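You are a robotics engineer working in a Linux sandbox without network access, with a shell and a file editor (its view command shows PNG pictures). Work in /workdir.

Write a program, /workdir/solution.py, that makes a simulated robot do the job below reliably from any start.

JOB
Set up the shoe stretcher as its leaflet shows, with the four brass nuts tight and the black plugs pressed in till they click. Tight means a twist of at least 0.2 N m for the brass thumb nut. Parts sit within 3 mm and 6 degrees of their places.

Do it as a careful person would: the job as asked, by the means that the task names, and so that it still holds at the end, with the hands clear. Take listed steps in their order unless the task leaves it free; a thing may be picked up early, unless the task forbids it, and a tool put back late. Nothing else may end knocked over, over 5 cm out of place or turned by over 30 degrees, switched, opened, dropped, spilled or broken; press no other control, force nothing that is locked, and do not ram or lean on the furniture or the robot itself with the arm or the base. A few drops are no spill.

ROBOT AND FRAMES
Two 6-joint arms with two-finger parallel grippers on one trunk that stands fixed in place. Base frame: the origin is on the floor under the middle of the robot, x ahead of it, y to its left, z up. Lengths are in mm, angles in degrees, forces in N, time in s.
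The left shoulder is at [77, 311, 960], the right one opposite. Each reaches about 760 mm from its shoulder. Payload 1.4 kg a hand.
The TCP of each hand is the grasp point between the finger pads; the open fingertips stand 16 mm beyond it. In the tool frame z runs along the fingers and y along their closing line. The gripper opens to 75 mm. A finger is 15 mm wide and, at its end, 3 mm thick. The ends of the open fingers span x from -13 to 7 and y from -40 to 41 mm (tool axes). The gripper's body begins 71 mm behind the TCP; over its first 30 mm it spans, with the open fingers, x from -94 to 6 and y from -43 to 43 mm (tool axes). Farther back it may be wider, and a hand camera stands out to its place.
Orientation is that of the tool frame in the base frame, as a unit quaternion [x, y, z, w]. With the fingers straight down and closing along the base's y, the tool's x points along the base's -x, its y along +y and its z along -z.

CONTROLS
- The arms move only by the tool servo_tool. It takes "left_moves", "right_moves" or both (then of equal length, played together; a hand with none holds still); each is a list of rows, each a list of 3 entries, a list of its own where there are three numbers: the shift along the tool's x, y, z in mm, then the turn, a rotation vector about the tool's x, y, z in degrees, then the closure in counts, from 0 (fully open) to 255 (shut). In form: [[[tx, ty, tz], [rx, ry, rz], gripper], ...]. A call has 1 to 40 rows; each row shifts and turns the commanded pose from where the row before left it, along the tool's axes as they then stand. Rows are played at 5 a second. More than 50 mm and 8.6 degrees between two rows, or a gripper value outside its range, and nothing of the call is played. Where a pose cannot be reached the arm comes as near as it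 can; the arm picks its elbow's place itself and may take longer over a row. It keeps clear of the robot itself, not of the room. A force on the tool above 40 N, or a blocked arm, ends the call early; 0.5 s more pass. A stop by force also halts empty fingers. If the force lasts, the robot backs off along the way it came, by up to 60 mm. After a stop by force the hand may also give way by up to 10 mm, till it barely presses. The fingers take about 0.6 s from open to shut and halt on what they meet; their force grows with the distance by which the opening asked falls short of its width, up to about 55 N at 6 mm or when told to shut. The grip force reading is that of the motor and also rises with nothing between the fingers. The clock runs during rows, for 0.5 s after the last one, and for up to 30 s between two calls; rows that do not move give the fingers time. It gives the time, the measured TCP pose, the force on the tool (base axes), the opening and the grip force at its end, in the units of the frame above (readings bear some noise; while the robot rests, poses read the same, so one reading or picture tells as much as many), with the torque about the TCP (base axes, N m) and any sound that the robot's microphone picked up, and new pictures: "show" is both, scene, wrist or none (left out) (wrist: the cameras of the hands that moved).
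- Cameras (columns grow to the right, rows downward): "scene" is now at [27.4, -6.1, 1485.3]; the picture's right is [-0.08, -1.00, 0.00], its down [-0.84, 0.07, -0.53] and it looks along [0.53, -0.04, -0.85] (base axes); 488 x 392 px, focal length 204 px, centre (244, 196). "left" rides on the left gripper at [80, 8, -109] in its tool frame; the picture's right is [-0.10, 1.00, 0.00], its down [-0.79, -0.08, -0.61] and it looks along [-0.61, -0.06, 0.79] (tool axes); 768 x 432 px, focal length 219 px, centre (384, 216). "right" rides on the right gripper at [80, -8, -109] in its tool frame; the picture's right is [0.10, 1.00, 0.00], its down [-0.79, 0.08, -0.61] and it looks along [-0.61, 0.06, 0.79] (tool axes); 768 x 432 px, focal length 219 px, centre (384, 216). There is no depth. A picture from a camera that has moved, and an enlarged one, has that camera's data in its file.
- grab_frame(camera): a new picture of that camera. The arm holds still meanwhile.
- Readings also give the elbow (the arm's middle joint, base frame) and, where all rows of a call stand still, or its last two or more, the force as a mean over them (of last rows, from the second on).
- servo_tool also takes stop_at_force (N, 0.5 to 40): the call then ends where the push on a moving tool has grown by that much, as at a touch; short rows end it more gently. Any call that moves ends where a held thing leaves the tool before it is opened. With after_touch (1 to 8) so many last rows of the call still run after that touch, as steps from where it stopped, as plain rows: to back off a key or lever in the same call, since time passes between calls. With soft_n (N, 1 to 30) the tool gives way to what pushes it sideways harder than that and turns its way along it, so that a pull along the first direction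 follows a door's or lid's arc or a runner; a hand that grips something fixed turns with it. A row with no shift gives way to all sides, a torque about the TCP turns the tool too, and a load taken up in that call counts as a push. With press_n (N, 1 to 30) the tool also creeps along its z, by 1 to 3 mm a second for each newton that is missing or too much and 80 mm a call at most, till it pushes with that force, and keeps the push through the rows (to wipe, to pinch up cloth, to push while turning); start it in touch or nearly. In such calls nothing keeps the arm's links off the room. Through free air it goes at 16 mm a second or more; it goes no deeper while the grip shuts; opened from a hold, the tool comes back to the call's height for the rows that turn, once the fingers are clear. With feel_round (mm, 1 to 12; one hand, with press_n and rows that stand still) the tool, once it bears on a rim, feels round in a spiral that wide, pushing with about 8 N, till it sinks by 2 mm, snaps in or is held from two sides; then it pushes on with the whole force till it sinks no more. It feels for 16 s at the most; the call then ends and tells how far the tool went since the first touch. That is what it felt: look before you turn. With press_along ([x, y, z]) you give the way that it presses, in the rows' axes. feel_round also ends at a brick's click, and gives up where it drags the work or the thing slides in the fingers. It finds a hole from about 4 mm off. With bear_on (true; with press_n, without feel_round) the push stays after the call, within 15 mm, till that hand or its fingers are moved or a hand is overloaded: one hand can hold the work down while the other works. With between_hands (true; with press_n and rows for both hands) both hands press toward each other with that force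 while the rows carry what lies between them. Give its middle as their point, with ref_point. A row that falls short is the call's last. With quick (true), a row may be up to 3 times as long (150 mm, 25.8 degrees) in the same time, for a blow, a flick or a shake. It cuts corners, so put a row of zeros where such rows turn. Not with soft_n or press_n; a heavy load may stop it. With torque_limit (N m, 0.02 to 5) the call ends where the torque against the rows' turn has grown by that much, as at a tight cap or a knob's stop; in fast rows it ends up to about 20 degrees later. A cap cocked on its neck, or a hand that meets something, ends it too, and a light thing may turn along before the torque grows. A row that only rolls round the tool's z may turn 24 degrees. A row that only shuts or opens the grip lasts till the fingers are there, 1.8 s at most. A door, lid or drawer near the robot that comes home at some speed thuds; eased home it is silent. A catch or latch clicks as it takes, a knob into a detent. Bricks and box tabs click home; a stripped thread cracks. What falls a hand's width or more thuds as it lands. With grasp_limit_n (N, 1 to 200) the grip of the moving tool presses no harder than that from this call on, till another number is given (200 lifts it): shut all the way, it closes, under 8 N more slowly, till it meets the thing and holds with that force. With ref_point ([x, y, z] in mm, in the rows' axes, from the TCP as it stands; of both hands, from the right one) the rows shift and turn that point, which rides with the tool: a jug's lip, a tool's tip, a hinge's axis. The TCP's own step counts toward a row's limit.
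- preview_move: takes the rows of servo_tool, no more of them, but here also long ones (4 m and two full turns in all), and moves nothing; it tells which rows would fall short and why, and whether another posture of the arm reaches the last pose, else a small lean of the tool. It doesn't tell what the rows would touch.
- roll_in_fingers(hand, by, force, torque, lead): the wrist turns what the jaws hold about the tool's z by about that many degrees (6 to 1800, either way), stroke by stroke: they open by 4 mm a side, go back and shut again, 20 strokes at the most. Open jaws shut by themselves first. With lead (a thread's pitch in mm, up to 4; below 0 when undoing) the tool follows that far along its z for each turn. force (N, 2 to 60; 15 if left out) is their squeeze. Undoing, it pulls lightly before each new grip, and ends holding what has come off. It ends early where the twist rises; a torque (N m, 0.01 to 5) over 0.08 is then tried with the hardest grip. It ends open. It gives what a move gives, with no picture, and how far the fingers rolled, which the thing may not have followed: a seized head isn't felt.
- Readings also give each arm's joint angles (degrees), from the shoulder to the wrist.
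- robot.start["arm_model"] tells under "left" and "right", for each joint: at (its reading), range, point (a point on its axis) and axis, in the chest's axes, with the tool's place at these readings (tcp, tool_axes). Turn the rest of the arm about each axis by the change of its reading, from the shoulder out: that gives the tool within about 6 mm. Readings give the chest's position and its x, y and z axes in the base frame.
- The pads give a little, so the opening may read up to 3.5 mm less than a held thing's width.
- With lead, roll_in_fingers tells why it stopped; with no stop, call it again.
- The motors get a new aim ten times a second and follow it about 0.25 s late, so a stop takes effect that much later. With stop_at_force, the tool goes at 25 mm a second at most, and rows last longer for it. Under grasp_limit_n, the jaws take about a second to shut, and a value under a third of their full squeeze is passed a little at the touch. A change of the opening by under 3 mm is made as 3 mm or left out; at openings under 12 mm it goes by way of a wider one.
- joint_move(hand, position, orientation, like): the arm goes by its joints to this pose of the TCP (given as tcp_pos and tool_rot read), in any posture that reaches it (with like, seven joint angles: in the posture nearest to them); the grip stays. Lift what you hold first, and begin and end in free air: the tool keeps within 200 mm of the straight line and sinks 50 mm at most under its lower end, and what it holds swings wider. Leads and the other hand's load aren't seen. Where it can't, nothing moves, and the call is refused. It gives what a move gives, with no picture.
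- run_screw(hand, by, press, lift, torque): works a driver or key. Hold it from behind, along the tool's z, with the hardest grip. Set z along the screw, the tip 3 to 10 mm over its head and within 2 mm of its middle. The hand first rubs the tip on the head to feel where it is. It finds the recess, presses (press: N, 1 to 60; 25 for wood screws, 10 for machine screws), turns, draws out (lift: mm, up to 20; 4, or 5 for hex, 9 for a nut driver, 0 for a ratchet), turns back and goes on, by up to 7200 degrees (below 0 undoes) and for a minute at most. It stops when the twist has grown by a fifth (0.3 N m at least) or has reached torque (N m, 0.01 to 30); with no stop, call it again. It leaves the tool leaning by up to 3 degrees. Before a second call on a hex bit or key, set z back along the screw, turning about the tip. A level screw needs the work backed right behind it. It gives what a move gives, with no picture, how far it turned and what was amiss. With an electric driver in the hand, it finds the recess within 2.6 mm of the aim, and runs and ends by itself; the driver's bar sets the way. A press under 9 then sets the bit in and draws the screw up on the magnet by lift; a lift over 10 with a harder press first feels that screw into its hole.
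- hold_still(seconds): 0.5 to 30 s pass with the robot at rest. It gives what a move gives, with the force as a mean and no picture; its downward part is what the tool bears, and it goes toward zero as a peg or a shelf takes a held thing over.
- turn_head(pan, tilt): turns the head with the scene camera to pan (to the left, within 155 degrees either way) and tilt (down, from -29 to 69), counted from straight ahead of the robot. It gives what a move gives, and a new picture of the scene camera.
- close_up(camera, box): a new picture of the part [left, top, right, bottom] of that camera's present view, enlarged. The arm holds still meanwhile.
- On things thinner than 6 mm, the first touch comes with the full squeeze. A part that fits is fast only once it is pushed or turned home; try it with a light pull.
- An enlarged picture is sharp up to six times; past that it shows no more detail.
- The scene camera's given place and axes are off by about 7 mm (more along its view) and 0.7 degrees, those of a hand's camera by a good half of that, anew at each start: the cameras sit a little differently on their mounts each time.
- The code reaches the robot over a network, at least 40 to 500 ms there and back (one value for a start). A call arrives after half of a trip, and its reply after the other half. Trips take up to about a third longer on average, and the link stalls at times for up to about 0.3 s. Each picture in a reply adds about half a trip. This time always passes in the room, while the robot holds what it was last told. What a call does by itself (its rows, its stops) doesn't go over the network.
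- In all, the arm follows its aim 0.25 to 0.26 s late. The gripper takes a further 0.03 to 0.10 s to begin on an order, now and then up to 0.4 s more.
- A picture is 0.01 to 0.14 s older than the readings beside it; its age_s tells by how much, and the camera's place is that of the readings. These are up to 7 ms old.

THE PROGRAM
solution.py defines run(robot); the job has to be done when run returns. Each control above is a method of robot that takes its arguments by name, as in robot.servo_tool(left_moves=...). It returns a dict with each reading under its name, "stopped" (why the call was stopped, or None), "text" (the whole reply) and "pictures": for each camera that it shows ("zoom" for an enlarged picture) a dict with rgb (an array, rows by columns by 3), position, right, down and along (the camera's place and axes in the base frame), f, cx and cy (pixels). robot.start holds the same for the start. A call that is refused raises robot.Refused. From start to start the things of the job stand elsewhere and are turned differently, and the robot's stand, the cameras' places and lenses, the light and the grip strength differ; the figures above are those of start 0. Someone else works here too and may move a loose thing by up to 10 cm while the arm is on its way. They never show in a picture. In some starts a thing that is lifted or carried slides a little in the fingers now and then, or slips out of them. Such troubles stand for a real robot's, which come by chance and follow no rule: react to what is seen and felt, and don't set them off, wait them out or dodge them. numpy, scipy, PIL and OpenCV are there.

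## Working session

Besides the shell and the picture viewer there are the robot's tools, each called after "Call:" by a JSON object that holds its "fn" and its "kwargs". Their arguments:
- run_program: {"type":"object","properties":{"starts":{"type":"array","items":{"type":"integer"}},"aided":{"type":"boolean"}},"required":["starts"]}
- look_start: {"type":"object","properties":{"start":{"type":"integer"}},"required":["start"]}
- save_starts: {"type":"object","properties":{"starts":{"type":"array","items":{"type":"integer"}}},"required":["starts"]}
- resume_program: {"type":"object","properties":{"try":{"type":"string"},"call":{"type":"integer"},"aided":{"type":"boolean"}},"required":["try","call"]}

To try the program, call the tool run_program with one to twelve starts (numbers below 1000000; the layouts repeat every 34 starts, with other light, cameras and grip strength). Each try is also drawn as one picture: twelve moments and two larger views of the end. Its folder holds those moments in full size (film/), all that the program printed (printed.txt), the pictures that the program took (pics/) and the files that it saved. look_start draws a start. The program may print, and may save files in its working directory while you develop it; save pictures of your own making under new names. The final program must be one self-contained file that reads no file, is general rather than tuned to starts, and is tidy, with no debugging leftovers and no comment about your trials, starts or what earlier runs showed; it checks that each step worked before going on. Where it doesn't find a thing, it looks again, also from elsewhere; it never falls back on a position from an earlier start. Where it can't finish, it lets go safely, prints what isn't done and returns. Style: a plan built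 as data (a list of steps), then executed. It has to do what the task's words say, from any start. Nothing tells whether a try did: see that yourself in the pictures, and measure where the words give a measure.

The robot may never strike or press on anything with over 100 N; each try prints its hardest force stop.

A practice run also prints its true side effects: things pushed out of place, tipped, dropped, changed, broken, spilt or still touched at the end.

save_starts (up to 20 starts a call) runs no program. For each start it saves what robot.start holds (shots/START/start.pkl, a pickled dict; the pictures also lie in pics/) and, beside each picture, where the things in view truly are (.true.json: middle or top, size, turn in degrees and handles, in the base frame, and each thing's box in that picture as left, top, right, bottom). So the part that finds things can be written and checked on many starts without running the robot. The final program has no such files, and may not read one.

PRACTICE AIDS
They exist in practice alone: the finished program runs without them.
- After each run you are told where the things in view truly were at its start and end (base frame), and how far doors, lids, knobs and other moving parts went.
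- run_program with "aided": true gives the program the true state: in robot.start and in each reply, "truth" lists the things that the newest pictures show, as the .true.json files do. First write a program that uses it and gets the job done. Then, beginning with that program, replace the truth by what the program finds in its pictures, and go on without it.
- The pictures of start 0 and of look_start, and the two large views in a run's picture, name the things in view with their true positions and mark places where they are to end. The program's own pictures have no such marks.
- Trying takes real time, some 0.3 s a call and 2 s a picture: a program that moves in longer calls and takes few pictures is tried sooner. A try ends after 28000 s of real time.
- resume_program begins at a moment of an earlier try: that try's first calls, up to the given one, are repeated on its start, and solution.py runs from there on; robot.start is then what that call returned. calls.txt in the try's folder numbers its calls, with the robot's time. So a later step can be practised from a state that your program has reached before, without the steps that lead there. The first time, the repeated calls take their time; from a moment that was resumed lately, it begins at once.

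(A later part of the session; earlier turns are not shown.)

```bash
cd /workdir; cat src/g_plans.py
```

```text
# ---------------------------------------------------------------- planning grasps and ways

ROOM_COST = np.array([np.inf, 14, 6, 3, 1.6, 1, .5, .25, .1, 0])
OPENINGS = ((15, .2), (11, .5), (8, 1), (5.5, 2.5))
REGRASP, QUARTER_TURN, HOVER = 2.5, 8., 40.
BITE, PAD = (-2, 0, 9), [(4, 0, 13), (-4, 0, 13), (4, 0, 5), (-9, 0, 5)]
TILTS, ROUGH_TILTS = np.arange(-30, 56, 5), (-28, -15, -5, 10, 25, 40, 50, 55)
# Where along a part its sides are gripped, and how far above its underside the fingertips end.
GRIPS = {"heel riser": ((14, 4, 28), (2.5,)), "heel block": ((14, 4, 28), (12, 19)), "instep block": ((10, 2), (3,)),
         "wedge": ((-8, 8), (9, 15)), "inner toe": ((62, 50, 74, 2), (8, 13)), "outer toe": ((45, 56, 34, 2), (8, 13))}


def square_holds(kind):
    """Firm holds on a resting part: x, y, the fingers' heading, their tilts, the tips' height, and a cost."""
    if kind == "nut":
        return [(x, 0, 0, TILTS, low, .4 * (x != 0) + .6 * (low > 4)) for x in (0, -4, 3) for low in (3.5, 6.5)]
    if kind == "plug":
        return [(-6, 0, 180, (-35, -33), 2.2, 0), (-1, 0, 0, (48, 52, 55), 2.2, .5)]
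    xs, lows = GRIPS[kind.replace("left ", "").replace("right ", "")]
    solid = SHAPES[kind].solids[0]
    rim, found = solid.samples[(solid.samples[:, 2] < .1) & (np.abs(solid.along[:, 0]) > .7)], []
    for rank, x in enumerate(xs):
        near = rim[np.abs(rim[:, 0] - x) < 7]
        slope, y = np.mean([np.polyfit(side[:, 0] - x, side[:, 1], 1) for side in (near[near[:, 1] > 0], near[near[:, 1] < 0])], 0)
        found += [(x, y, np.degrees(slope) + back, TILTS, low, .3 * rank + .4 * (low > lows[0]))
                  for back in (0, 180) for low in lows]
    if kind == "wedge":
        found += [(9.5, 0, yaw, TILTS, low, .4 * (low > lows[0]) - .5) for yaw in (90, 270) for low in lows]
    middle = SHAPES[kind].centre
    return [(x - middle[0], y - middle[1], *rest, cost + 3 * ramp(middle[0] - x, 30, 50)) for x, y, *rest, cost in found]


def rough_holds(kind):
    """Holds that only serve to move a part to a better place: as above, and a sideways lean."""
    lowest = {"plug": 2.5, "nut": 3.5}.get(kind) or square_holds(kind)[0][4]
    ends = (0, -5) if kind == "plug" else (0, -5, 5) if kind == "nut" else (0, -7, 7, -14, 14)
    variants = [*product(ends, (0,), (0, 3.5)), *product((0,), (12, -12) if kind == "plug" else (12, -12, 24, -24), (0,))]
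    yaws = {"nut": [0], "plug": range(0, 360, 15), "wedge": range(0, 360, 15), "instep block": range(0, 360, 15)}.get(
        kind, [back + skew for back in (0, 180) for skew in (-24, -12, 0, 12, 24)])
    for yaw, (ahead, aside, higher) in product(yaws, variants):
        skew = min(abs(wrap(2 * yaw)) / 2, 12 + abs(wrap(4 * yaw)) / 4)
        cost = .3 + min(skew / 6, 3) + abs(aside) / 4 + abs(ahead) / 5 + higher / 3.5
        if kind != "instep block" or ahead >= 0 or skew <= 15:
            yield (*(ahead * turn("z", yaw)[:2, 0]), yaw, ROUGH_TILTS, lowest + higher, cost, aside)
    if "heel" in kind:
        yield from ((0, 0, yaw, TILTS, lowest, 7, 0) for yaw in (90, 270))


def turning_holds(points):
    """Holds on a part that lies the wrong way up, across wherever it is narrowest."""
    yaws, top = np.arange(0, 360, 5), points[:, 2].max()
    lengths, widths = np.ptp(at(turn("z", -yaws), points), axis=1).T[:2]
    narrow = (widths < ndimage.minimum_filter(widths, 5, mode="wrap") + .02) & (widths < 66)
    for yaw, length in zip(yaws[narrow], lengths[narrow]):
        for ahead, low in product((0, -.2, .2), {2.5, max(top / 2 - 5, 2.5), max(top - 14, 2.5)}):
            yield (*(ahead * min(length, 70) * turn("z", yaw)[:2, 0]), yaw, (-35, -25, -10, 10, 25, 40, 52), low, 3 * abs(ahead), 0)


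class Grasps:
    """The poses of the tool in a part's frame that grip it as it lies; a firm one is square enough to fit the part with."""

    def __init__(self, kind, tip=np.eye(4)):
        lying, rows = RESTING[kind] @ tip, []
        points = at(lying, SURFACES[kind])
        if lean(tip) > 1:
            holds = [(*hold, False) for hold in turning_holds(points)]
        else:
            holds = [(*hold, 0, True) for hold in square_holds(kind)] + [(*hold, False) for hold in rough_holds(kind)]
        for x, y, yaw, tilts, low, cost, aside, firm in holds:
            place = shift(x, y) @ turn("z", yaw)
            local, rough = at(inv(place), points), not firm and kind != "plug"
            across = local[np.abs(local[:, 0]) < 35, 1]
            width = np.ptp(across) + 10 * np.radians(abs(aside)) * (kind != "plug")
            for hand in turn("x", aside) @ hand_pose(0, np.array(tilts)):
                lowest = at(hand, box((-5, 6.5), (-width / 2 - 8, width / 2 + 8), (16,)))[:, 2].min()
                bite = at(hand, BITE)
                pose = place @ shift(-bite[0], (across.min() + across.max()) / 2 - bite[1], low - lowest) @ hand
                grasp = inv(lying) @ pose
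                # The part slips away if it is much wider elsewhere than between the pads.
                pads = at(grasp, PAD) + np.multiply.outer((0, -3, 3), (inv(lying) @ place)[:3, 0])[:, None]
                chords = SHAPES[kind].solids[0].chords(pads, grasp[:3, 1]).max(1)
                slips = chords[0] < width - 5 if lean(tip) > 1 else ramp(chords.max() - chords[0], 1.2, 2.2) * rough
                if at(pose, (0, 0, 16))[2] < points[:, 2].max() - 5:
                    rows.append((grasp, width, cost + 15 * slips, firm))
        self.pose, self.width, self.cost, self.firm = (np.array(column) for column in zip(*rows))


SURFACES = {kind: np.vstack([np.vstack([solid.points, solid.samples[::3], solid.centre]) for solid in shape.solids])
            for kind, shape in SHAPES.items()}
GRASPS = {kind: Grasps(kind) for kind in NEEDED}


def catches(kind, seat):
    """The heights above its seat at which a part can catch on a pin or on the edge of a hole."""
    if kind == "plug":
        return [9.1]
    if "toe" in kind:
        return [PIN_TOP, PIN_TOP - 6]
    return [top - seat[2, 3] for top in (POST_TOP, 46, DOWEL_TOP)[:1 if kind == "nut" else 3]]


def spins(kind, seated):
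    """The turns about its own axis that leave a part as it is, as far as a grasp goes."""
    return turn("z", np.arange(0, 360, 15. if seated else 10.) if kind == "nut" or kind == "plug" and seated else np.zeros(1))


def assess(arm, relief, tools, width, rise=HOVER):
    """What it costs to come straight down to each tool pose, and how wide the fingers should be there."""
    cost, gap = np.full(tools.shape[:-2], np.inf), np.zeros(tools.shape[:-2])
    q = arm.calibration.joints(tools)
    ok = within(q) & (tools[..., 2, 2] < -.2)
    above = q.copy()
    above[ok] = arm.calibration.joints(shift(z=rise) @ tools[ok])
    ok &= within(above)
    width = np.broadcast_to(width, ok.shape)
    for k in np.array_split(np.argwhere(ok), ok.sum() // 1000 + 1):
        k = tuple(k.T)
        frames = arm.calibration.frames(q[k])
        body = ROOM_COST[body_room(arm, relief, frames)]
        reach = np.linalg.norm(finger_points(0.)[:, ::2], axis=1)
        gaps = np.minimum([width[k] + more for more, _ in OPENINGS], 75)
        fingers = [ROOM_COST[relief.room(at(frames[6], finger_points(wide)), 1 + reach / 50, ramp(reach, 40, 200))]
                   + extra + 3 * ramp(wide - width[k], more, 0) + np.where(wide < width[k] + 2, np.inf, 0)
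                   for wide, (more, extra) in zip(gaps, OPENINGS)]
        limits = np.minimum(np.minimum(q[k], above[k]) - LOWEST, HIGHEST - np.maximum(q[k], above[k]))
        cramped = 2 * ramp(limits[:, 2:], 14, 3).max(1) + 3 * ramp(np.minimum(q[k], above[k])[:, 2], 50, 32)
        steep = (np.degrees(np.arccos(np.clip(-frames[6][:, 2, 2], -1, 1))) / 55) ** 2 + .3 * frames[6][:, 2, 0].clip(0)
        gap[k] = np.take_along_axis(gaps, np.argmin(fingers, 0)[None], 0)[0]
        own = ROOM_COST[own_room(arm, q[k] + lag(arm.sign, q[k], np.tanh(2 * (q[k] - above[k]))), gap[k])]
        cost[k] = np.maximum(body + np.min(fingers, 0), own) + cramped + steep
    for failed in arm.shunned:
        like = (tools[..., :3, :3] * failed[:3, :3]).sum((-1, -2)) > 1 + 2 * np.cos(np.radians(20))
        cost += 3 * (like & (np.linalg.norm((tools - failed)[..., :3, 3], axis=-1) < 25))
    return cost, gap


def best_spin(arm, relief, kind, poses, grasps, widths, seated=False):
    """For each pose of a part and each grasp: the cost, the tool's pose and the opening."""
    tools = poses[:, None, None] @ spins(kind, seated)[:, None] @ grasps
    if seated:
        cost, gap = assess(arm, relief, shift(z=4 * (kind == "plug")) @ tools, widths, max(HOVER, catches(kind, poses[0])[0] + 25))
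    else:
        cost, gap = assess(arm, relief, tools, widths)
    i, j = np.indices((len(poses), len(grasps)))
    k = cost.argmin(1)
    return cost[i, k, j], tools[i, k, j], gap[i, k, j]


def grip_costs(room, relief, part):
    """What it costs to take a part where it lies, by arm and grasp."""
    grasps = GRASPS[part.kind]
    return np.array([best_spin(arm, relief, part.kind, part.pose[None], inv(part.tip) @ grasps.pose, grasps.width)[0][0]
                     for arm in room.arms]) + grasps.cost


class Route:
    """The cheapest way of a part to its goal: which hand takes it how, and where it may be set down on the way.

    The goal is a seat, or several places on the table. Reluctance is an added cost for each arm."""

    def __init__(self, room, relief, part, goal, reluctance=(0, 0)):
        kind, grasps = part.kind, GRASPS[part.kind]
        holds = inv(part.tip) @ grasps.pose

        def costs(poses, wanted, holds=grasps.pose, seated=False):
            """By arm, pose and grasp."""
            table = np.full((len(room.arms), len(poses), len(grasps.cost)), np.inf)
            for arm, row, k in zip(room.arms, table, np.broadcast_to(wanted, table.shape[::2])):
                if k.any():
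                    row[:, k] = best_spin(arm, relief, kind, poses, holds[k], grasps.width[k], seated)[0]
            return table

        def cheapest(table, count):
            return np.isfinite(table) & (table <= np.sort(table, None)[count])

        def laying():
            return (costs(shift(z=3) @ self.stops, cheapest(take, 30), holds) + self.rest[:, None]).min(1, initial=np.inf)

        take = grip_costs(room, relief, part) + np.array(reluctance)[:, None]
        if goal.ndim == 3:
            self.stops, self.rest = goal, costs(goal, grasps.firm & (grasps.cost < .3)).min((0, 2))
            total = take + laying()
        else:
            self.stops, self.rest = np.zeros((0, 4, 4)), np.zeros(0)
            fit = costs(goal[None], grasps.firm, seated=True)[:, 0] + grasps.cost
            total = take + (fit if lean(part.tip) < 1 else np.inf)
        if goal.ndim == 2 and total.min() > 3 + REGRASP and np.isfinite(take).any():
            stops = room.stops(relief, kind)
            rest = (costs(stops, cheapest(fit, 7)) + grasps.cost + fit[:, None]).min((0, 2)) + REGRASP
            best = np.argsort(rest)[:40]
            self.stops, self.rest = stops[best], rest[best]
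            total = np.minimum(total, take + laying())
            for stride, enough in ((len(stops) // 45 * 2 + 1, 6 + 2 * REGRASP), (1, 25)):
                if total.min() > enough:
                    k = np.r_[best[:15], np.arange(len(stops))[::stride]]
                    self.stops, self.rest = stops[k], rest[k]
                    legs = costs(self.stops, grasps.cost < .4)
                    for _ in range(2):
                        onward = (legs + self.rest[:, None]).min(1, keepdims=True, initial=np.inf)
                        self.rest = np.minimum(self.rest, (legs + onward).min((0, 2)) + REGRASP)
                    total = np.minimum(total, take + laying())
        a, g = np.unravel_index(total.argmin(), total.shape)
        self.cost, self.arm, self.grasp, self.width = total[a, g], room.arms[a], holds[g], grasps.width[g]
        self.firm = grasps.firm[g] and lean(part.tip) < 1
        _, self.tool, self.gap = (x[0, 0] for x in best_spin(self.arm, relief, kind, part.pose[None], holds[g, None], self.width))


def releases(arm, kind, grasp, width):
    """With each of DOWNS pointing down: what it costs to let go of a part, and how high over the table it then is."""
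    hand = at(grasp, np.vstack([finger_points(width + OPENINGS[2][0]), hand_points(arm)]))
    height = np.maximum((hand @ DOWNS.T).max(0) + 6 - (SHAPES[kind].points @ DOWNS.T).max(0), 3)
    aside, ahead = (DOWNS @ grasp[:3, 1:3]).T
    cost = QUARTER_TURN * LIES[kind].turns + (height + LIES[kind].drop) / 6 + 2 * np.abs(aside)
    return np.where(ahead > .3, cost, np.inf), height


class Turn:
    """The cheapest way to take a part that lies the wrong way up, so that it can be let go nearer to its proper side."""

    firm, stops, rest = False, (), 0.

    def __init__(self, room, relief, part, reluctance):
        grasps = Grasps(part.kind, part.tip)
        tools = part.pose @ grasps.pose
        costs, gaps = np.swapaxes([assess(arm, relief, tools, grasps.width) for arm in room.arms], 0, 1)
        costs += grasps.cost + np.array(reluctance)[:, None]
        for g in np.flatnonzero(np.isfinite(costs).any(0)):
            costs[:, g] += releases(room.arms[0], part.kind, grasps.pose[g], grasps.width[g])[0].min() - QUARTER_TURN
        a, g = np.unravel_index(costs.argmin(), costs.shape)
        self.cost, self.arm, self.tool, self.gap = costs[a, g], room.arms[a], tools[g], gaps[a, g]
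        self.grasp, self.width = grasps.pose[g], grasps.width[g]


def tips_on(point, tilts):
    """Tool poses that set the lowest edge of the shut fingertips on a point."""
    hands = hand_pose(np.arange(0, 360, 15.)[:, None], np.array(tilts, float)).reshape(-1, 4, 4)
    tips = 16 * hands[:, :3, 2] + (2 + 2 * ramp(-hands[:, 2, :1], .25, .55)) * hands[:, :3, 0]
    tips[:, 2] = at(hands, [(-2.8, 0, 16), (5, 0, 16)])[..., 2].min(1)
    return shift(*(point - tips).T) @ hands


class Drag:
    """The cheapest way to slide a part toward a place where it can be gripped, with a finger over its edge or in a hole."""

    COST, SHUT = 9., -3.
    WAYS = (turn("z", np.arange(0, 360, 15.))[:, None, :3, 0] * np.array([25, 45, 70, 100, 140, 190])[:, None]).reshape(-1, 3)

    def __init__(self, room, relief, part, reluctance=(0, 0)):
        self.cost, self.arm, self.gap = np.inf, room.arms[0], 0.
        contacts = [*self.over_edge(part), *self.in_holes(part)]
        tools, pulls, places, costs, strokes = (np.concatenate(column) for column in zip(*contacts))
        ways, grasps, levers = self.free_ways(room, relief, part), GRASPS[part.kind], places - part.middle()
        k = grasps.cost < 4
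        ends = shift(*ways.T) @ part.pose @ inv(part.tip)
        onward = np.min([(best_spin(arm, relief, part.kind, ends, grasps.pose[k], grasps.width[k])[0] + grasps.cost[k]).min(1)
                         for arm in room.arms], 0) + np.linalg.norm(ways, axis=1) / 40 + self.COST
        for arm, added in zip(room.arms, reluctance):
            first = assess(arm, relief, tools, self.SHUT, 25)[0] + costs
            for rest, way in sorted(zip(onward + added, ways), key=lambda pair: pair[0]):
                askew = 1 - pulls @ unit(way)
                askew = np.where(askew < .2, 10 * askew + np.abs(np.cross(levers, unit(way))[:, 2]) / 5, np.inf)
                easy = np.argsort(first + askew)[:12]
                if rest + (first + askew).min() < self.cost:
                    path = shift(*np.linspace(0 * way, way, 9).T)[:, None] @ tools[easy]
                    cost = rest + (askew + costs)[easy] + assess(arm, relief, path, self.SHUT, 25)[0].max(0)
                    if cost.min() < self.cost:
                        best = easy[cost.argmin()]
                        self.cost, self.arm, self.tool = cost.min(), arm, tools[best]
                        self.way = unit(way) * min(np.linalg.norm(way), strokes[best])

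    @staticmethod
    def over_edge(part):
        """Tool poses with a finger's back on the part; how each pulls, where it touches, its cost and its longest stroke.

        A flat finger only rolls a plug, and must stop before its tip gets over it."""
        points = at(part.pose, SURFACES[part.kind])
        for side, (x, y, z) in product((1, -1), ((-4, 5.3, 4), (-1, 3.7, 11))):
            hands = hand_pose(np.arange(0, 360, 7.5)[:, None], np.arange(14, 72, 4.)).reshape(-1, 4, 4) @ turn("z", 90 * side)
            faces = at(hands, [(0, -.98 * side, .19)])[:, 0]
            depth = faces @ points.T
            touching = ramp(depth - depth.min(1, keepdims=True), 2.5, 0)
            touched = touching @ points / touching.sum(1, keepdims=True)
            touched += faces * (depth.min(1) - (touched * faces).sum(1))[:, None]
            flat = ramp(180 - lean(hands), 55, 70)
            strokes = np.where((flat > .3) & (part.kind == "plug"), 2 * (17 - z), np.inf)
            yield shift(*touched.T) @ hands @ shift(-x, y * side, -z), unit(faces * (1, 1, 0)), touched, 4 * flat + (z - 4) / 2, strokes

    @staticmethod
    def in_holes(part):
        """The same with a corner of the fingertips in one of the part's holes."""
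        tips = finger_points(0.)[finger_points(0.)[:, 2] > 14]
        for (x, y, radius), roll in product(part.shape.holes, (0, 35, -35, 65, -65)):
            if radius > 4 and not part.tumbled():
                hands = hand_pose(np.arange(0, 360, 7.5)[:, None], np.arange(28, 66, 6.)).reshape(-1, 4, 4) @ turn("z", roll)
                corners = at(hands, tips)
                corners = corners[np.arange(len(hands)), corners[..., 2].argmin(1)]
                mouth, pulls = at(part.pose, (x, y, part.shape.top(x) - 1)), -unit(hands[:, :3, 2] * (1, 1, 0))
                foot = ((at(part.pose, part.shape.points) - mouth) @ pulls.T).max(0)
                yield shift(*(mouth - 1.5 * pulls - corners).T) @ hands, pulls, mouth + 0 * pulls, 2 + 3 * ramp(foot, 25, 8), 70 + 0 * foot

    def free_ways(self, room, relief, part):
        points = at(part.pose, SURFACES[part.kind])
        points = points - 2 * unit(points - part.middle()) + np.linspace(0, 1, 12)[:, None, None, None] * self.WAYS[:, None]
        overlaps = (relief.heights.ravel()[relief.cells(points)] > 10 * TABLE + 20).sum(-1)
        safe = room.inside(part.middle() + self.WAYS) >= min(room.inside(part.middle()) - 4, 40)
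        return self.WAYS[(overlaps <= overlaps[0]).all(0) & (overlaps[-1] == 0) & safe]


class Rake:
    """A sweep with the straight side of a toe half, held so, that brings a part from beyond reach toward an arm.

    The toe half follows path, turned inward as far as the arm allows; met are the loose parts in its way."""

    def __init__(self, room, part, toe, grasp):
        arm, relief = min(room.arms, key=lambda arm: arm.distance(part.middle())), room.relief(*room.loose(*NEEDED))
        front = toe.shape.points[toe.shape.points[:, 0] > 100]
        edge = max(front[:, 1], key=abs)
        side, body = np.sign(edge), at(part.pose, SURFACES[part.kind]) - part.middle() * (1, 1, 0)
        places, path, angles = [part.middle() * (1, 1, 0)], [], np.arange(4, 45, 2.)
        while arm.distance(places[-1]) > 718 and len(path) < 36:
            facings = shift(*places[-1]) @ turn("z", arm.bearing(places[-1]) + side * angles)
            along, across = np.moveaxis(body @ facings[:, :3, :2] * (1, side), -1, 0)
            poses = facings @ shift(.4 * along.max(1) + 18 - front[:, 0].max(), side * across.min(1) - edge, TABLE + 2)
            k = (assess(arm, relief, poses @ grasp, 30.)[0] - angles / 4).argmin()
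            path += [poses[k] @ shift(y=-9 * side)] * (not path) + [poses[k]]
            places.append(at(facings[k], (0, 5 * side, 0)))
            angles = angles[k] + np.arange(-1, 3.)
        self.toe, self.path, self.way = toe, np.array(path), places[-1] - places[0]
        swept = np.vstack([*at(self.path[::2], SURFACES[toe.kind]), *(body + place + (0, 0, 2) for place in places[::2]),
                           *at(self.path[::2] @ grasp, np.vstack([hand_points(arm), finger_points(30.)]))])
        self.met = [other for other in room.loose(*NEEDED) if other not in (part, toe)
                    and np.linalg.norm(swept - other.middle(), axis=1).min() < other.shape.radius + 10]
        self.cost = (assess(arm, relief, self.path @ grasp, 30.)[0].max() + ROOM_COST[relief.room(swept[None], 0, 0)[0]]
                     + 4 * len(self.met) + len(path) / 3 + (0 if room.inside(places[-1]) > 30 else np.inf))


def best_rake(room, part):
    """The cheapest rake, with what it takes to fetch its toe half by the heel; None if there is none."""
    rakes = []
    for toe in room.loose(*(kind for kind in NEEDED if "toe" in kind and kind != part.kind)):
        grasps = GRASPS[toe.kind].pose[GRASPS[toe.kind].firm]
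        rake = Rake(room, part, toe, grasps[(at(grasps, [(0, 0, -100)])[:, 0] @ (-1, 0, .1)).argmax()])
        if np.isfinite(rake.cost):
            rake.cost += Route(room, room.relief(toe, *rake.met), toe, rake.path[0]).cost
        rakes += [rake] if np.isfinite(rake.cost) else []
    return min(rakes, key=lambda rake: rake.cost, default=None)


def best_move(room, relief, part, goal, reluctance=(0, 0)):
    route = Turn(room, relief, part, reluctance) if part.tumbled() else Route(room, relief, part, goal, reluctance)
    if route.cost < Drag.COST + 4 + 4 * (part.kind == "plug") or rise(part.kind, part.pose @ inv(part.tip)) > 1:
        return route
    return min(route, Drag(room, relief, part, reluctance), key=lambda move: move.cost)


def in_the_way(room, part, seat, cost):
    """The loose parts without which a part could be brought to its seat for clearly less than this cost."""
    def distance(other):
        return np.linalg.norm(other.middle() - part.middle()) - other.shape.radius

    def cost_without(others):
        return best_move(room, room.relief(part, *others), part, seat).cost

    near = [other for other in room.loose(*NEEDED) if other is not part and distance(other) < 200]
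    least = cost_without(near)
    if not least < cost - 6:
        return []
    for other in sorted(near, key=distance, reverse=True):
        if len(near) > 1 and cost_without(set(near) - {other}) < least + 2.5:
            near.remove(other)
    return near


def hand_room(arm, relief, q, gap, held):
    """The margins that the hand, and the points that it holds, keep on their way at these joint angles."""
    frames = arm.calibration.frames(q)
    fingers = relief.room(at(frames[6], np.vstack([finger_points(gap), held])), 3, 1)
    return np.where(within(q, 1), np.min([fingers, body_room(arm, relief, frames), own_room(arm, q, gap)], 0), -1)


def plan_way(arm, relief, end, gap, held):
    """Joint angles from where the arm stands to end: straight up, low over or round whatever is between, and straight down."""
    def climb(q):
        tool = arm.calibration.frames(q)[6]
        path = arm.calibration.joints(shift(z=np.arange(0, 170, 10.)) @ tool)
        path += q - path[0] if within(path[0], -5) else 0
        path[0] = q
        room = np.minimum(hand_room(arm, relief, np.nan_to_num(path), gap, held), len(Relief.MARGINS))
        room[1:][np.cumsum(~within(path[1:], 1)) > 0] = -2
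        return path[:room.argmax() + 1], max(room.max(), 0)

    def drawn_in(q, radius):
        tool = arm.calibration.frames(q)[6]
        inward = (arm.shoulder() - tool[:3, 3]) * (1, 1, 0)
        nearer = arm.calibration.joints(shift(*inward * max(1 - radius / np.linalg.norm(inward), 0)) @ tool)
        return nearer if within(nearer, 5) else q

    def cross(corners, spare):
        """The way through these corners, lifted by the shoulder where it has to be, and its greatest height."""
        lifts = np.arange(0, 60, 2.)[:, None] * (0, -1, 0, 0, 0, 0)
        path = np.vstack([corners[:1], *(arm.swing_path(a, b, 15) for a, b in zip(corners, corners[1:]))])
        way = np.arange(len(path))
        wanted = np.minimum(np.minimum(first + way // 2, last + way[::-1] // 2), len(Relief.MARGINS)) - spare
        clear = np.array([hand_room(arm, relief, q + lifts, gap, held) for q in path]) >= wanted[:, None]
        lift = np.where(clear.any(1), clear.argmax(1), np.inf)
        lift = (lift[:, None] - np.maximum(np.abs(way[:, None] - way) - 1, 0)).max(0)
        if not (np.isfinite(lift).all() and clear[way, lift.astype(int)].all()):
            return None, np.inf
        path = path + lifts[lift.astype(int)]
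        return path, arm.calibration.frames(path)[6][:, 2, 3].max()

    (up, first), (down, last) = climb(arm.q), climb(end)
    ends = np.array([up[-1], down[-1]])
    low = max(arm.calibration.frames(ends)[6][:, 2, 3].max() + 20, 125)
    detours = [[], *([drawn_in(q, radius) for q in ends] for radius in (500, 420, 340)), [np.r_[q[0], PARKED[1:4], q[4:]] for q in ends]]
    for spare in (0, 2, 4, 9):
        over, least = None, np.inf
        for detour in detours:
            path, height = cross(np.array([ends[0], *detour, ends[1]]), spare) if least > low else (None, np.inf)
            if height < least - 15:
                over, least = path, height
        if over is not None:
            return np.vstack([up[1:][::-2][::-1], arm.swing_path(up[-1], over[0]), over[1:][::-2][::-1],
                              arm.swing_path(over[-1], down[-1]), down[:-1][::2][::-1]])
    raise Trouble("no way for the hand was found")
```

```bash
cd /workdir; cat src/i_hands.py
```

```text
# ---------------------------------------------------------------- handling

# Readings of the twist on a nut (N m), which include up to 0.2 of the joints' friction: the aim, and the least.
FIRM, TIGHT = .58, .46
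# The cost of a grasp above which it pays to move other parts out of its way.
AWKWARD = 19.
# How far from a shoulder the fingers can still drag a part.
REACH = 742.


class Hold:
    """A part in a hand; grasp is the tool's pose in the part's frame."""

    def __init__(self, arm, part, grasp):
        self.arm, self.part, self.grasp, self.width = arm, part, grasp, arm.gap + 1
        self.taken, self.source = resting(part.kind, 0, 0, 0) @ grasp, arm.tool()

    def pose(self):
        return self.arm.tool() @ inv(self.grasp)

    def laying_grasp(self):
        """The grasp to lay the part down with: the hand leans as when it took it, if the part will then settle flat."""
        pose = self.taken @ inv(self.grasp)
        if lean(pose @ inv(RESTING[self.part.kind])) > (10 if self.part.kind == "plug" else 25):
            return self.grasp
        sunk = max(TABLE - at(pose, self.part.shape.points)[:, 2].min(), 0)
        return inv(resting(self.part.kind, *spot(self.part.kind, pose))) @ shift(z=sunk) @ self.taken


class Hands(Eyes):
    """Picks parts up, sets them down and fits them; aim is the arm and tool pose being worked toward."""

    hold = aim = None

    def move(self, arm, tool, step=8., rest=2):
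        stopped = arm.line(shift(*-arm.bias) @ tool, step, rest=rest)
        if stopped:
            raise Trouble(stopped)

    def follow(self, arm, tools, press=0., **options):
        path = arm.calibration.joints(shift(*-arm.bias) @ tools)
        return arm.send(arm.lead(path) + arm.yielding(path, tools[0, :3, 3], press * DOWN), **options)

    def sink(self, arm, tool, height, tolerance):
        """Comes straight down to a pose from this height, again until the miss (along, across the fingers, up) is small."""
        across = turn("z", heading(tool @ turn("z", 90)) - 90)[:3, :3]
        for tries in range(8):
            if tries or arm.tool()[2, 3] < tool[2, 3] + height - 6:
                self.move(arm, shift(z=height) @ tool, 12, 1)
            self.move(arm, tool, 6, 3)
            miss = arm.tool()[:3, 3] - tool[:3, 3]
            note("sink", miss @ across, arm.bias)
            if 0 < miss[2] < 3.5 and arm.force[2] > 10:
                miss[2] = 0
            if tries and miss[2] > 3.5 and arm.force[2] > 7:
                raise Trouble("the fingers have come down on something")
            arm.correct(miss)
            if (np.abs(miss @ across) < np.multiply(tolerance, 1 + tries / 10)).all():
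                return
        raise Trouble("the hand did not get to its place")

    def best_tool(self, arm, part, pose, grasp, width, seated=False):
        return [x[0, 0] for x in best_spin(arm, self.room.relief(part), part.kind, pose[None], grasp[None], width, seated)]

    def choose(self, kind, seat):
        """The loose part of this kind that is easiest to bring to the seat."""
        if self.room.lost or not self.room.loose(kind):
            self.search(kind)
        parts = self.room.loose(kind)
        if len(parts) == 1:
            return parts[0]
        return min(parts, key=lambda part: Route(self.room, self.room.relief(part), part, seat).cost
                   + np.linalg.norm(part.middle() - seat[:3, 3]) / 200)

    def approach(self, part, goal):
        """Brings a hand over the part and looks at it there; gives the route that it is to take, or a drag."""
        looked = None
        for looks in range(9):
            reluctance = [0 if looked in (None, arm) else 2.5 * looks for arm in self.arms]
            move = best_move(self.room, self.room.relief(part), part, goal, reluctance)
            note("route", part.kind, move.arm.name, move.cost, getattr(move, "way", None), getattr(move, "firm", None))
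            if move.cost > AWKWARD and goal.ndim == 2 and looks < 5 and self.clear_round(part, goal, move.cost):
                looked = None
            elif not np.isfinite(move.cost):
                if not self.find_again(part) and looks:
                    raise Trouble(f"no way to grip the {part.kind} was found")
            elif looked is move.arm:
                self.aim = move.arm, move.tool
                return move
            else:
                looked = move.arm if self.inspect(part, move) else None
        raise Trouble(f"no hand settled on the {part.kind}")

    def inspect(self, part, move):
        """Looks at a part with the hand that is to take it; tells whether that has settled where it lies."""
        arm, tool = self.aim = move.arm, move.tool
        arm.set_grip(max(move.gap, 25))
        heights = np.arange(HOVER + 90 * ramp(-tool[2, 0], .3, .82), 19, -10)
        back = unit((arm.shoulder() - part.middle()) * (1, 1, 0)) * 30 * ramp(arm.calibration.joints(tool)[2], 65, 35)
        q = arm.calibration.joints(shift(*back[:2], heights) @ tool)
        self.travel(arm, q[(hand_room(arm, self.room.relief(), q, arm.gap, NOTHING) > 0).argmax()], rest=3)
        if not self.see_loose(arm, part):
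            return not self.find_again(part)
        if part.ambiguous:
            self.find_again(part)
            part.ambiguous = False
            return False
        return True

    def clear_round(self, part, seat, cost):
        """Moves one of the loose parts that keep the hands from a part; tells whether there was one."""
        others = in_the_way(self.room, part, seat, cost)
        note("in the way", [other.kind for other in others])
        if others:
            other = min(others, key=lambda other: grip_costs(self.room, self.room.relief(other), other).min())
            self.move_aside(other, [zone(part.middle(), 190)])
        return bool(others)

    def move_aside(self, part, more):
        """Lays a loose part in a place that leaves room for these things (shape, pose)."""
        stops = self.room.stops(self.room.relief(part, more=more), part.kind)
        for _ in range(6 if len(stops) else 0):
            move = self.approach(part, stops)
            if not isinstance(move, Drag):
                self.pick(part, move)
                return self.set_down(move.stops, move.rest)
            self.drag(part, move)
        raise Trouble(f"the {part.kind} could not be moved aside")

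    def drag(self, part, drag):
        arm, tool = drag.arm, drag.tool
        arm.set_grip(0, rest=5)
        self.travel(arm, arm.calibration.joints(shift(z=25) @ tool), rest=1)
        self.sink(arm, shift(z=7) @ tool, 18, (1.6, 1.6, 2.5))
        self.move(arm, shift(z=-2) @ tool, 4)
        start = arm.tool()
        note("drag from", start[:3, 3] - tool[:3, 3], arm.force)
        steps = np.linspace(0, 1, int(np.linalg.norm(drag.way) / 4))[:, None]
        path = arm.calibration.joints(shift(*(steps * drag.way).T) @ start)
        points = at(start, (0, 0, 16)) + steps * drag.way
        stopped = arm.send(arm.lead(path) + [arm.yielding(q, point, 3.5 * DOWN + 1.5 * unit(drag.way)) for q, point in zip(path, points)])
        note("dragged", stopped, arm.tool()[:3, 3] - start[:3, 3], arm.force)
        part.pose, part.ambiguous = shift(*(arm.tool() - start)[:2, 3]) @ part.pose, part.kind == "plug"
        self.move(arm, shift(z=30) @ arm.tool(), 6)

    def pick(self, part, route):
        arm, tool, gap, small = route.arm, route.tool, route.gap, part.kind in ("plug", "nut")
        depth = at(part.pose, part.shape.points)[:, 2].max() - at(tool, (0, 0, 16))[2] + 9
        if abs(arm.gap - gap) > 1.5:
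            arm.set_grip(gap)
        self.travel(arm, arm.calibration.joints(shift(z=max(HOVER, depth + 15)) @ tool), rest=1)
        self.sink(arm, shift(z=depth) @ tool, 18, (3, (gap - route.width) / 4, 3))
        self.sink(arm, tool, depth, (1.8, 1.3, 1.5) if small else (4, 3, 2))
        grasp = route.grasp @ twist(untwist(inv(tool) @ arm.tool()) * (1, 0, 1, 0, 1, 0))
        if small:
            arm.set_grip(0, rest=10, grasp_limit_n=6)
            note("touched", arm.gap)
        arm.set_grip(0, rest=6, grasp_limit_n=200)
        note("gripped", arm.gap, route.width)
        if arm.gap < .6 * min(route.width, GRASPS[part.kind].width.min()) - 2:
            self.let_go(arm, gap)
            raise Trouble(f"the {part.kind} was missed")
        self.hold, part.tip = Hold(arm, part, grasp), np.eye(4)
        self.move(arm, shift(z=25) @ arm.tool(), rest=3)

    def fetch(self, part, seat):
        """Gets a part into a hand so that it can be fitted; gives the seat as turned for that hand, and the opening there."""
        for _ in range(8):
            route = self.approach(part, seat)
            if isinstance(route, Drag):
                self.drag(part, route)
                continue
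            self.pick(part, route)
            hold = self.hold
            seen = self.see_held(hold.arm, part, hold.grasp)
            if seen is None:
                self.carry(shift(z=catches(part.kind, seat)[0] + 60) @ hold.pose())
                seen = self.see_held(hold.arm, part, hold.grasp)
            if seen is not None:
                hold.grasp = seen
                cost, tool, gap = self.best_tool(hold.arm, part, seat, seen, hold.width, True)
                note("fit cost", cost)
                if route.firm and cost < route.rest.min(initial=np.inf) + 3:
                    return shift(*seat[:3, 3]) @ turn("z", heading(tool @ inv(seen))), gap
            self.set_down(route.stops, route.rest)
        raise Trouble(f"the {part.kind} could not be held the right way")

    def bring_in(self):
        """Rakes the parts that lie beyond the hands' reach nearer."""
        def far():
            return min(arm.distance(part.middle()) for arm in self.arms) > REACH

        if self.room.lost:
            self.search()
        for part in self.room.loose(*NEEDED):
            if far():
                self.find_again(part)
            for _ in range(7):
                rake = far() and best_rake(self.room, part)
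                if not rake:
                    break
                if rake.met:
                    other = min(rake.met, key=lambda other: grip_costs(self.room, self.room.relief(other), other).min())
                    self.move_aside(other, [zone(place, 130) for place in (part.middle() + rake.way, *at(rake.path[::6], [(-70, 0, 0)])[:, 0])])
                else:
                    self.rake(part, rake)

    def rake(self, part, rake):
        self.fetch(rake.toe, rake.path[0])
        arm, rake = self.hold.arm, Rake(self.room, part, rake.toe, self.hold.grasp)
        if np.isfinite(rake.cost) and not rake.met:
            tools = rake.path @ self.hold.grasp
            self.carry(shift(z=HOVER) @ rake.path[0])
            self.sink(arm, tools[0], HOVER, (5, 3, 3))
            stopped = self.follow(arm, tools[1:])
            note("raked", stopped, arm.tool()[:3, 3] - tools[-1, :3, 3], arm.force)
            part.pose, part.ambiguous = shift(*rake.way) @ part.pose, part.kind == "plug"
            self.move(arm, shift(*-.1 * rake.way[:2], HOVER) @ arm.tool(), 5)
        self.set_down()
        self.find_again(part)

    def make_room(self, kind, coming):
        """Moves the loose parts of a kind that the coming ones (kind, seat) would shut in."""
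        if self.room.lost:
            self.search(kind)
        more = [(SHAPES[other], seat) for other, seat in coming]
        for part in self.room.loose(kind):
            now, later = (grip_costs(self.room, self.room.relief(part, more=things), part).min() for things in ((), more))
            if later > now + 3:
                self.move_aside(part, more)

    def carry(self, pose):
        hold = self.hold
        q = hold.arm.calibration.joints(pose @ hold.grasp)
        self.travel(hold.arm, q, at(inv(hold.grasp), SURFACES[hold.part.kind]), hold.part, rest=3)

    def let_go(self, arm, gap):
        arm.set_grip(gap)
        self.hold = None
        self.move(arm, shift(z=HOVER) @ arm.tool(), 6)

    def set_down(self, stops=(), rest=0.):
        """Lays the held part on the table, at the stop from which the rest of its way is cheapest."""
        arm, part, relief = self.hold.arm, self.hold.part, self.room.relief(self.hold.part)
        if not len(stops):
            stops, rest = self.room.stops(relief, part.kind), 0.
        grasp = self.hold.laying_grasp()
        cost, tools, gaps = (x[:, 0] for x in best_spin(arm, relief, part.kind, shift(z=3) @ stops, grasp[None], self.hold.width))
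        k = (cost + rest + np.linalg.norm(tools[:, :2, 3] - arm.tool()[:2, 3], axis=1) / 1000).argmin()
        note("set down", cost[k], (cost + rest)[k], np.array(spot(part.kind, stops[k])))
        if not np.isfinite(cost[k]):
            return self.tip_off()
        self.aim = arm, tools[k]
        self.carry(shift(z=HOVER) @ tools[k] @ inv(self.hold.grasp))
        self.move(arm, shift(z=-5) @ tools[k], 5)
        note("laid", untwist(inv(tools[k]) @ arm.tool()), arm.force)
        part.pose = resting(part.kind, *spot(part.kind, arm.tool() @ inv(grasp)))
        self.let_go(arm, gaps[k])

    def put_back(self):
        """Lays the held part down where it was taken."""
        hold = self.hold
        self.carry(shift(z=HOVER) @ hold.source @ inv(hold.grasp))
        self.move(hold.arm, hold.source, 5)
        self.let_go(hold.arm, hold.width + 10)
        self.room.lose(hold.part)

    def tip_off(self):
        """Lets go of a part that cannot be laid flat, low over the table and leaning toward its proper side."""
        hold, arm, part, relief = self.hold, self.hold.arm, self.hold.part, self.room.relief(self.hold.part)
        costs, heights = releases(arm, part.kind, hold.grasp, hold.width)
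        best = np.argsort(costs)[:40:2]
        spots = np.array([shift(x, y, TABLE) @ turn("z", np.arange(0, 360, 20.))
                          for x, y in self.room.free_spots(relief, 30, 10)]).reshape(-1, 1, 4, 4)
        poses = spots @ shift(z=heights[best]) @ leaning(part.kind, DOWNS[best])
        cost, gap = assess(arm, relief, poses @ hold.grasp, hold.width)
        cost += costs[best] + ROOM_COST[relief.room(at(poses, SURFACES[part.kind]), 0, 0)] + np.arange(len(spots))[:, None] / 60
        if not np.isfinite(cost).any():
            raise Trouble(f"there is no place to lay the {part.kind}")
        k = np.unravel_index(cost.argmin(), cost.shape)
        note("tip off", cost[k], DOWNS[best[k[1]]], heights[best[k[1]]], float(LIES[part.kind].turns[best[k[1]]]), DOWNS[best[k[1]]] @ hold.grasp[:3, :3])
        self.aim = arm, poses[k] @ hold.grasp
        self.carry(shift(z=HOVER) @ poses[k])
        self.move(arm, shift(z=-5) @ poses[k] @ hold.grasp, 5)
        part.pose, self.hold = hold.pose(), None
        self.room.upset.add(part.kind)
        for more in (8, 20):
            arm.set_grip(hold.width + more, rest=6)
        self.move(arm, shift(z=15) @ arm.tool() @ shift(z=-45), 4)
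        self.find_again(part, fallen=True)

    def push(self, arm, point, forces, rest=3):
        """Presses down with these forces in turn at a point of the hand; the reason if the robot stopped.

        Far out the push leans away from the wrist, which is too soft to bear it otherwise."""
        lever = point - arm.calibration.frames(arm.q)[3][:3, 3]
        slope = lever[:2] / -lever[2]
        way = np.r_[unit(slope) * np.clip(np.linalg.norm(slope) - .16, 0, .3), -1]
        return arm.send([arm.q + arm.yielding(arm.q, point, force * way) for force in forces], rest=rest)

    def shake(self, pose, strength):
        """Bears down on the held part while rocking it sideways and about its upright axis."""
        arm, place = self.hold.arm, self.hold.pose()[:3, 3]
        phase = np.linspace(0, 4 * np.pi, 33)[1:]
        sideways = (3.5 + strength) * np.sin(phase)[:, None] * np.where(phase[:, None] <= 2 * np.pi, (1, 0, 0), (0, 1, 0))
        poses = shift(*place) @ turn("z", (1 + .8 * strength) * np.sin(1.5 * phase)) @ frame(pose[:3, :3], (0, 0, 0))
        path = arm.calibration.joints(poses @ self.hold.grasp)
        leads = [arm.yielding(q, place, force + (3 + strength) * DOWN) for q, force in zip(path, sideways)]
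        stopped = arm.send(arm.lead(path) + leads, rest=1)
        if stopped:
            raise Trouble(stopped)

    def look_again(self):
        """Measures anew where the hand is and how the part lies in it."""
        hold = self.hold
        self.see_plate(hold.arm, hold.arm.look())
        seen = self.see_held(hold.arm, hold.part, hold.grasp)
        if seen is None:
            raise Trouble(f"the {hold.part.kind} is not seen in the hand")
        hold.grasp = seen

    def thread_on(self, seat):
        """Lowers the held part until it has caught its first pin or hole."""
        hold, arm, top, hunt = self.hold, self.hold.arm, catches(self.hold.part.kind, seat)[0], Hunt()
        self.aim = arm, seat @ hold.grasp
        self.carry(shift(z=top + 20) @ seat)
        for tries in range(30):
            aim = shift(*hunt.aim()) @ seat
            if tries % 5 == 0:
                self.look_again()
                if not np.isfinite(assess(arm, self.room.relief(hold.part), (shift(z=8) @ seat @ hold.grasp)[None], hold.width - 4, top + 8)[0][0]):
                    raise Trouble(f"the {hold.part.kind} has turned in the fingers")
                self.move(arm, shift(z=top + 16) @ aim @ hold.grasp, 12, 1)
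            self.move(arm, shift(z=top - 5.5) @ aim @ hold.grasp, 5)
            miss = hold.pose()[:3, 3] - aim[:3, 3]
            note("peck", miss - (0, 0, top), hunt.aim(), arm.bias, untwist(inv(aim) @ hold.pose())[3:], arm.force)
            if miss[2] < top - 2.6 - ramp(np.linalg.norm(miss[:2]), 1.5, 3.5):
                return
            hunt.missed(miss[:2] + hunt.aim())
            arm.correct(miss * (1, 1, 0))
            self.move(arm, shift(*hunt.aim(), top + 16) @ seat @ hold.grasp, 12, 3 if tries % 5 == 4 else 1)
        raise Trouble(f"the {hold.part.kind} did not catch")

    def work_down(self, seat, pitched):
        """Slides a part that has caught down its pins, shaking it where it sticks; gives the height left, if it is on them."""
        def height():
            return hold.pose()[2, 3] - seat[2, 3]

        hold, stuck = self.hold, 0
        while height() > 2.6 and stuck < 4:
            before = height()
            level = max([level for level in catches(hold.part.kind, seat) if level < before + 2.2] + [3])
            pose = pitched if level > 3 else seat
            if stuck:
                self.shake(pose, stuck)
            else:
                self.move(hold.arm, shift(z=level - 5.5) @ pose @ hold.grasp, 5)
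            note("down", stuck, level, untwist(inv(seat) @ hold.pose()), hold.arm.force)
            if np.linalg.norm((hold.pose() - seat)[:2, 3]) > 5.5:
                return np.inf
            stuck = 0 if height() < level - 2.2 or height() < before - 2.5 and stuck else stuck + 1
        return height()

    def slide_on(self, kind, seat):
        """Fits a part over its pins."""
        part = self.choose(kind, seat)
        seat, gap = self.fetch(part, seat)
        arm, pitched = self.hold.arm, seat @ turn("y", -3.5 * ("toe" in kind))
        for _ in range(4):
            self.thread_on(pitched)
            if self.work_down(seat, pitched) < 4:
                part.pose, part.fitted, grasp = seat, True, self.hold.grasp
                self.let_go(arm, gap)
                height = self.see_fitted(arm, part)
                if height < 4:
                    return
                part.pose, part.fitted = shift(z=height) @ seat, False
                self.travel(arm, arm.calibration.joints(shift(z=HOVER) @ part.pose @ grasp))
                self.sink(arm, part.pose @ grasp, HOVER, (3, 2, 2))
                arm.set_grip(0, rest=6)
                self.hold = Hold(arm, part, grasp)
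            self.move(arm, shift(z=catches(kind, seat)[0] + 20 + (seat - self.hold.pose())[2, 3]) @ arm.tool())
        raise Trouble(f"the {kind} sticks on its pins")

    def touch_pose(self, point, without=None):
        """The arm and the tool's pose that best set the shut fingertips on a point."""
        tools, relief, choices = tips_on(point, range(-15, 50, 5)), self.room.relief(without), []
        for arm in self.arms:
            for cost, tool, q in zip(assess(arm, relief, tools, 0.)[0], tools, arm.calibration.joints(tools)):
                if np.isfinite(cost):
                    choices.append((cost + 3 * np.linalg.norm(arm.yielding(q, point, DOWN)[3:]), arm, tool))
        if not choices:
            raise Trouble("no hand can get there")
        return min(choices, key=lambda choice: choice[0])[1:]

    def plug_in(self, kind, seat):
        """Stands a plug in its hole."""
        part = self.choose(kind, seat)
        seat, gap = self.fetch(part, seat)
        arm = self.hold.arm
        self.link.heard.clear()
        self.thread_on(seat)
        self.move(arm, shift(z=-1) @ seat @ self.hold.grasp, 5)
        note("in", untwist(inv(seat) @ self.hold.pose()), arm.force)
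        part.pose, part.fitted = shift(z=2) @ seat, True
        self.let_go(arm, gap)
        self.see_fitted(arm, part)

    def clicked(self):
        return any("snap" in sound or "click" in sound for sound in self.link.heard)

    def press_home(self, kind, seat):
        """Presses a plug that stands in its hole until it clicks."""
        part = self.room.fitted(kind, seat)
        if self.clicked():
            return
        arm, tool = self.aim = self.touch_pose(at(part.pose, (0, 0, 13)), part)
        self.travel(arm, arm.calibration.joints(shift(z=30) @ tool), rest=3)
        self.see_plate(arm, arm.look())
        fit = track(self.close_look(arm, part, 10), part.shape, inv(arm.camera()) @ part.pose, spread(1.5, 1.5, .7, 1, 1, .01),
                    self.cover(arm, part)[:1], (4, 2.5, 1.5, 1))
        off = (arm.camera() @ fit.pose)[:3, 3] - part.pose[:3, 3]
        note("standing", fit.share, off)
        tool, top = shift(*off[:2]) @ tool, at(part.pose, (0, 0, 13))
        arm.set_grip(0, rest=5)
        self.sink(arm, shift(z=4) @ tool, 14, (1.8, 1.3, 2.5))
        self.move(arm, shift(z=-2) @ tool, 4)
        for force in (8, 13, 17, 20, 23, 26):
            stopped = self.push(arm, top, (force - 3, force))
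            note("push", force, arm.tool()[:3, 3] - tool[:3, 3], arm.force)
            slid_off = tool[2, 3] - arm.tool()[2, 3] > 3.5 + force / 2
            if self.clicked() or stopped or slid_off:
                break
        self.push(arm, top, np.multiply((.6, .3, 0), max(arm.force[2], 0)), 0)
        self.move(arm, shift(z=30) @ tool)
        if not self.clicked():
            raise Trouble("the plug did not click")
        part.pose = shift(z=-2) @ part.pose

    def longest_stroke(self, part, seat):
        """The arm and the tool's poses for the longest clockwise turn of a nut."""
        relief, choices = self.room.relief(part), []
        for arm in self.arms:
            yaws = arm.bearing(seat[:3, 3]) + np.arange(120, -121, -7.5)
            for tilt in (0, 8, 14, 20, 26, 32, 38):
                hand = hand_pose(0, tilt)
                grasp = shift(-at(hand, BITE)[0], 0, 5.5 - at(hand, [(-5, 0, 16), (6.5, 0, 16)])[:, 2].min()) @ hand
                tools = seat @ turn("z", yaws) @ grasp
                cost = assess(arm, relief, tools, 27., 30)[0]
                for run, in ndimage.find_objects(ndimage.label(cost < 2)[0]):
                    choices.append((len(cost[run]) - tilt / 4 - cost[run].sum() / 2, arm, tools[run]))
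        _, arm, tools = max(choices, key=lambda choice: choice[0], default=(0, None, ()))
        if len(tools) < 7:
            raise Trouble("no hand can turn the nut")
        return arm, tools

    def grip_nut(self, arm, force):
        arm.set_grip(0, rest=6, grasp_limit_n=force)
        if not 22 < arm.gap < 29:
            raise Trouble("the nut is not between the fingers")

    def run_down(self, arm, tools):
        """One stroke on a nut, and the way back; tells whether the nut has met resistance."""
        self.grip_nut(arm, 35)
        stopped = self.follow(arm, tools[1:], 2., torque_limit=.25)
        resists = arm.torque[2] > .35 or bool(stopped)
        note("stroke", stopped, arm.torque[2], arm.gap)
        arm.set_grip(38, rest=3)
        reached = np.abs(wrap(heading(tools) - heading(arm.tool()))).argmin()
        stopped = self.follow(arm, tools[reached::-1])
        if stopped:
            raise Trouble(stopped)
        note("back", arm.tool()[:3, 3] - tools[0, :3, 3], arm.bias)
        arm.correct(arm.tool()[:3, 3] - tools[0, :3, 3])
        return resists

    def wind_up(self, arm, tools):
        """Turns a nut on in small steps with the hardest grip; gives the highest twist that the motors read."""
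        self.grip_nut(arm, 200)
        most = 0
        for tool in [tool @ twist(untwist(inv(tool) @ following) * part)
                     for tool, following in zip(tools[:6], tools[1:]) for part in (.5, 1)]:
            if self.follow(arm, tool[None]):
                raise Trouble("the arm stopped while tightening")
            most = max(most, arm.torque[2])
            note("wind", arm.torque[2])
            if most > FIRM:
                break
        arm.set_grip(38, rest=3)
        return most

    def tighten(self, kind, seat):
        """Screws a nut down its post until it is tight."""
        part = self.room.fitted(kind, seat)
        arm, tools = self.longest_stroke(part, seat)
        self.aim = arm, tools[0]
        note("strokes", arm.name, len(tools), lean(tools[0]))
        arm.set_grip(40)
        self.travel(arm, arm.calibration.joints(shift(z=30) @ tools[0]), rest=3)
        self.see_plate(arm, arm.look())
        self.sink(arm, tools[0], 30, (2.5, 2.5, 2))
        for _ in range(int(4000 / (7.5 * len(tools))) + 2):
            if self.run_down(arm, tools):
                most = self.wind_up(arm, tools)
                if most > TIGHT:
                    break
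                self.follow(arm, tools[6::-1])
        else:
            raise Trouble("the nut does not get tight")
        self.let_go(arm, 40)
        part.pose = seat
        if self.see_fitted(arm, part) > 4:
            raise Trouble("the nut is tight but not down")


class Hunt:
    """Where a pin or hole may be, given the places where a part has missed it."""

    PLACES = np.stack(np.meshgrid(*[np.arange(-5, 5.1, .5)] * 2, indexing="ij"), -1)

    def __init__(self):
        self.chance = (1 + (self.PLACES ** 2).sum(-1) / 3) ** -2.5

    def missed(self, place):
        self.chance *= 1 - .8 * ramp(np.linalg.norm(self.PLACES - place, axis=-1), 1.8, .6)

    def aim(self):
        return self.PLACES.reshape(-1, 2)[ndimage.gaussian_filter(self.chance, 2).argmax()]
```

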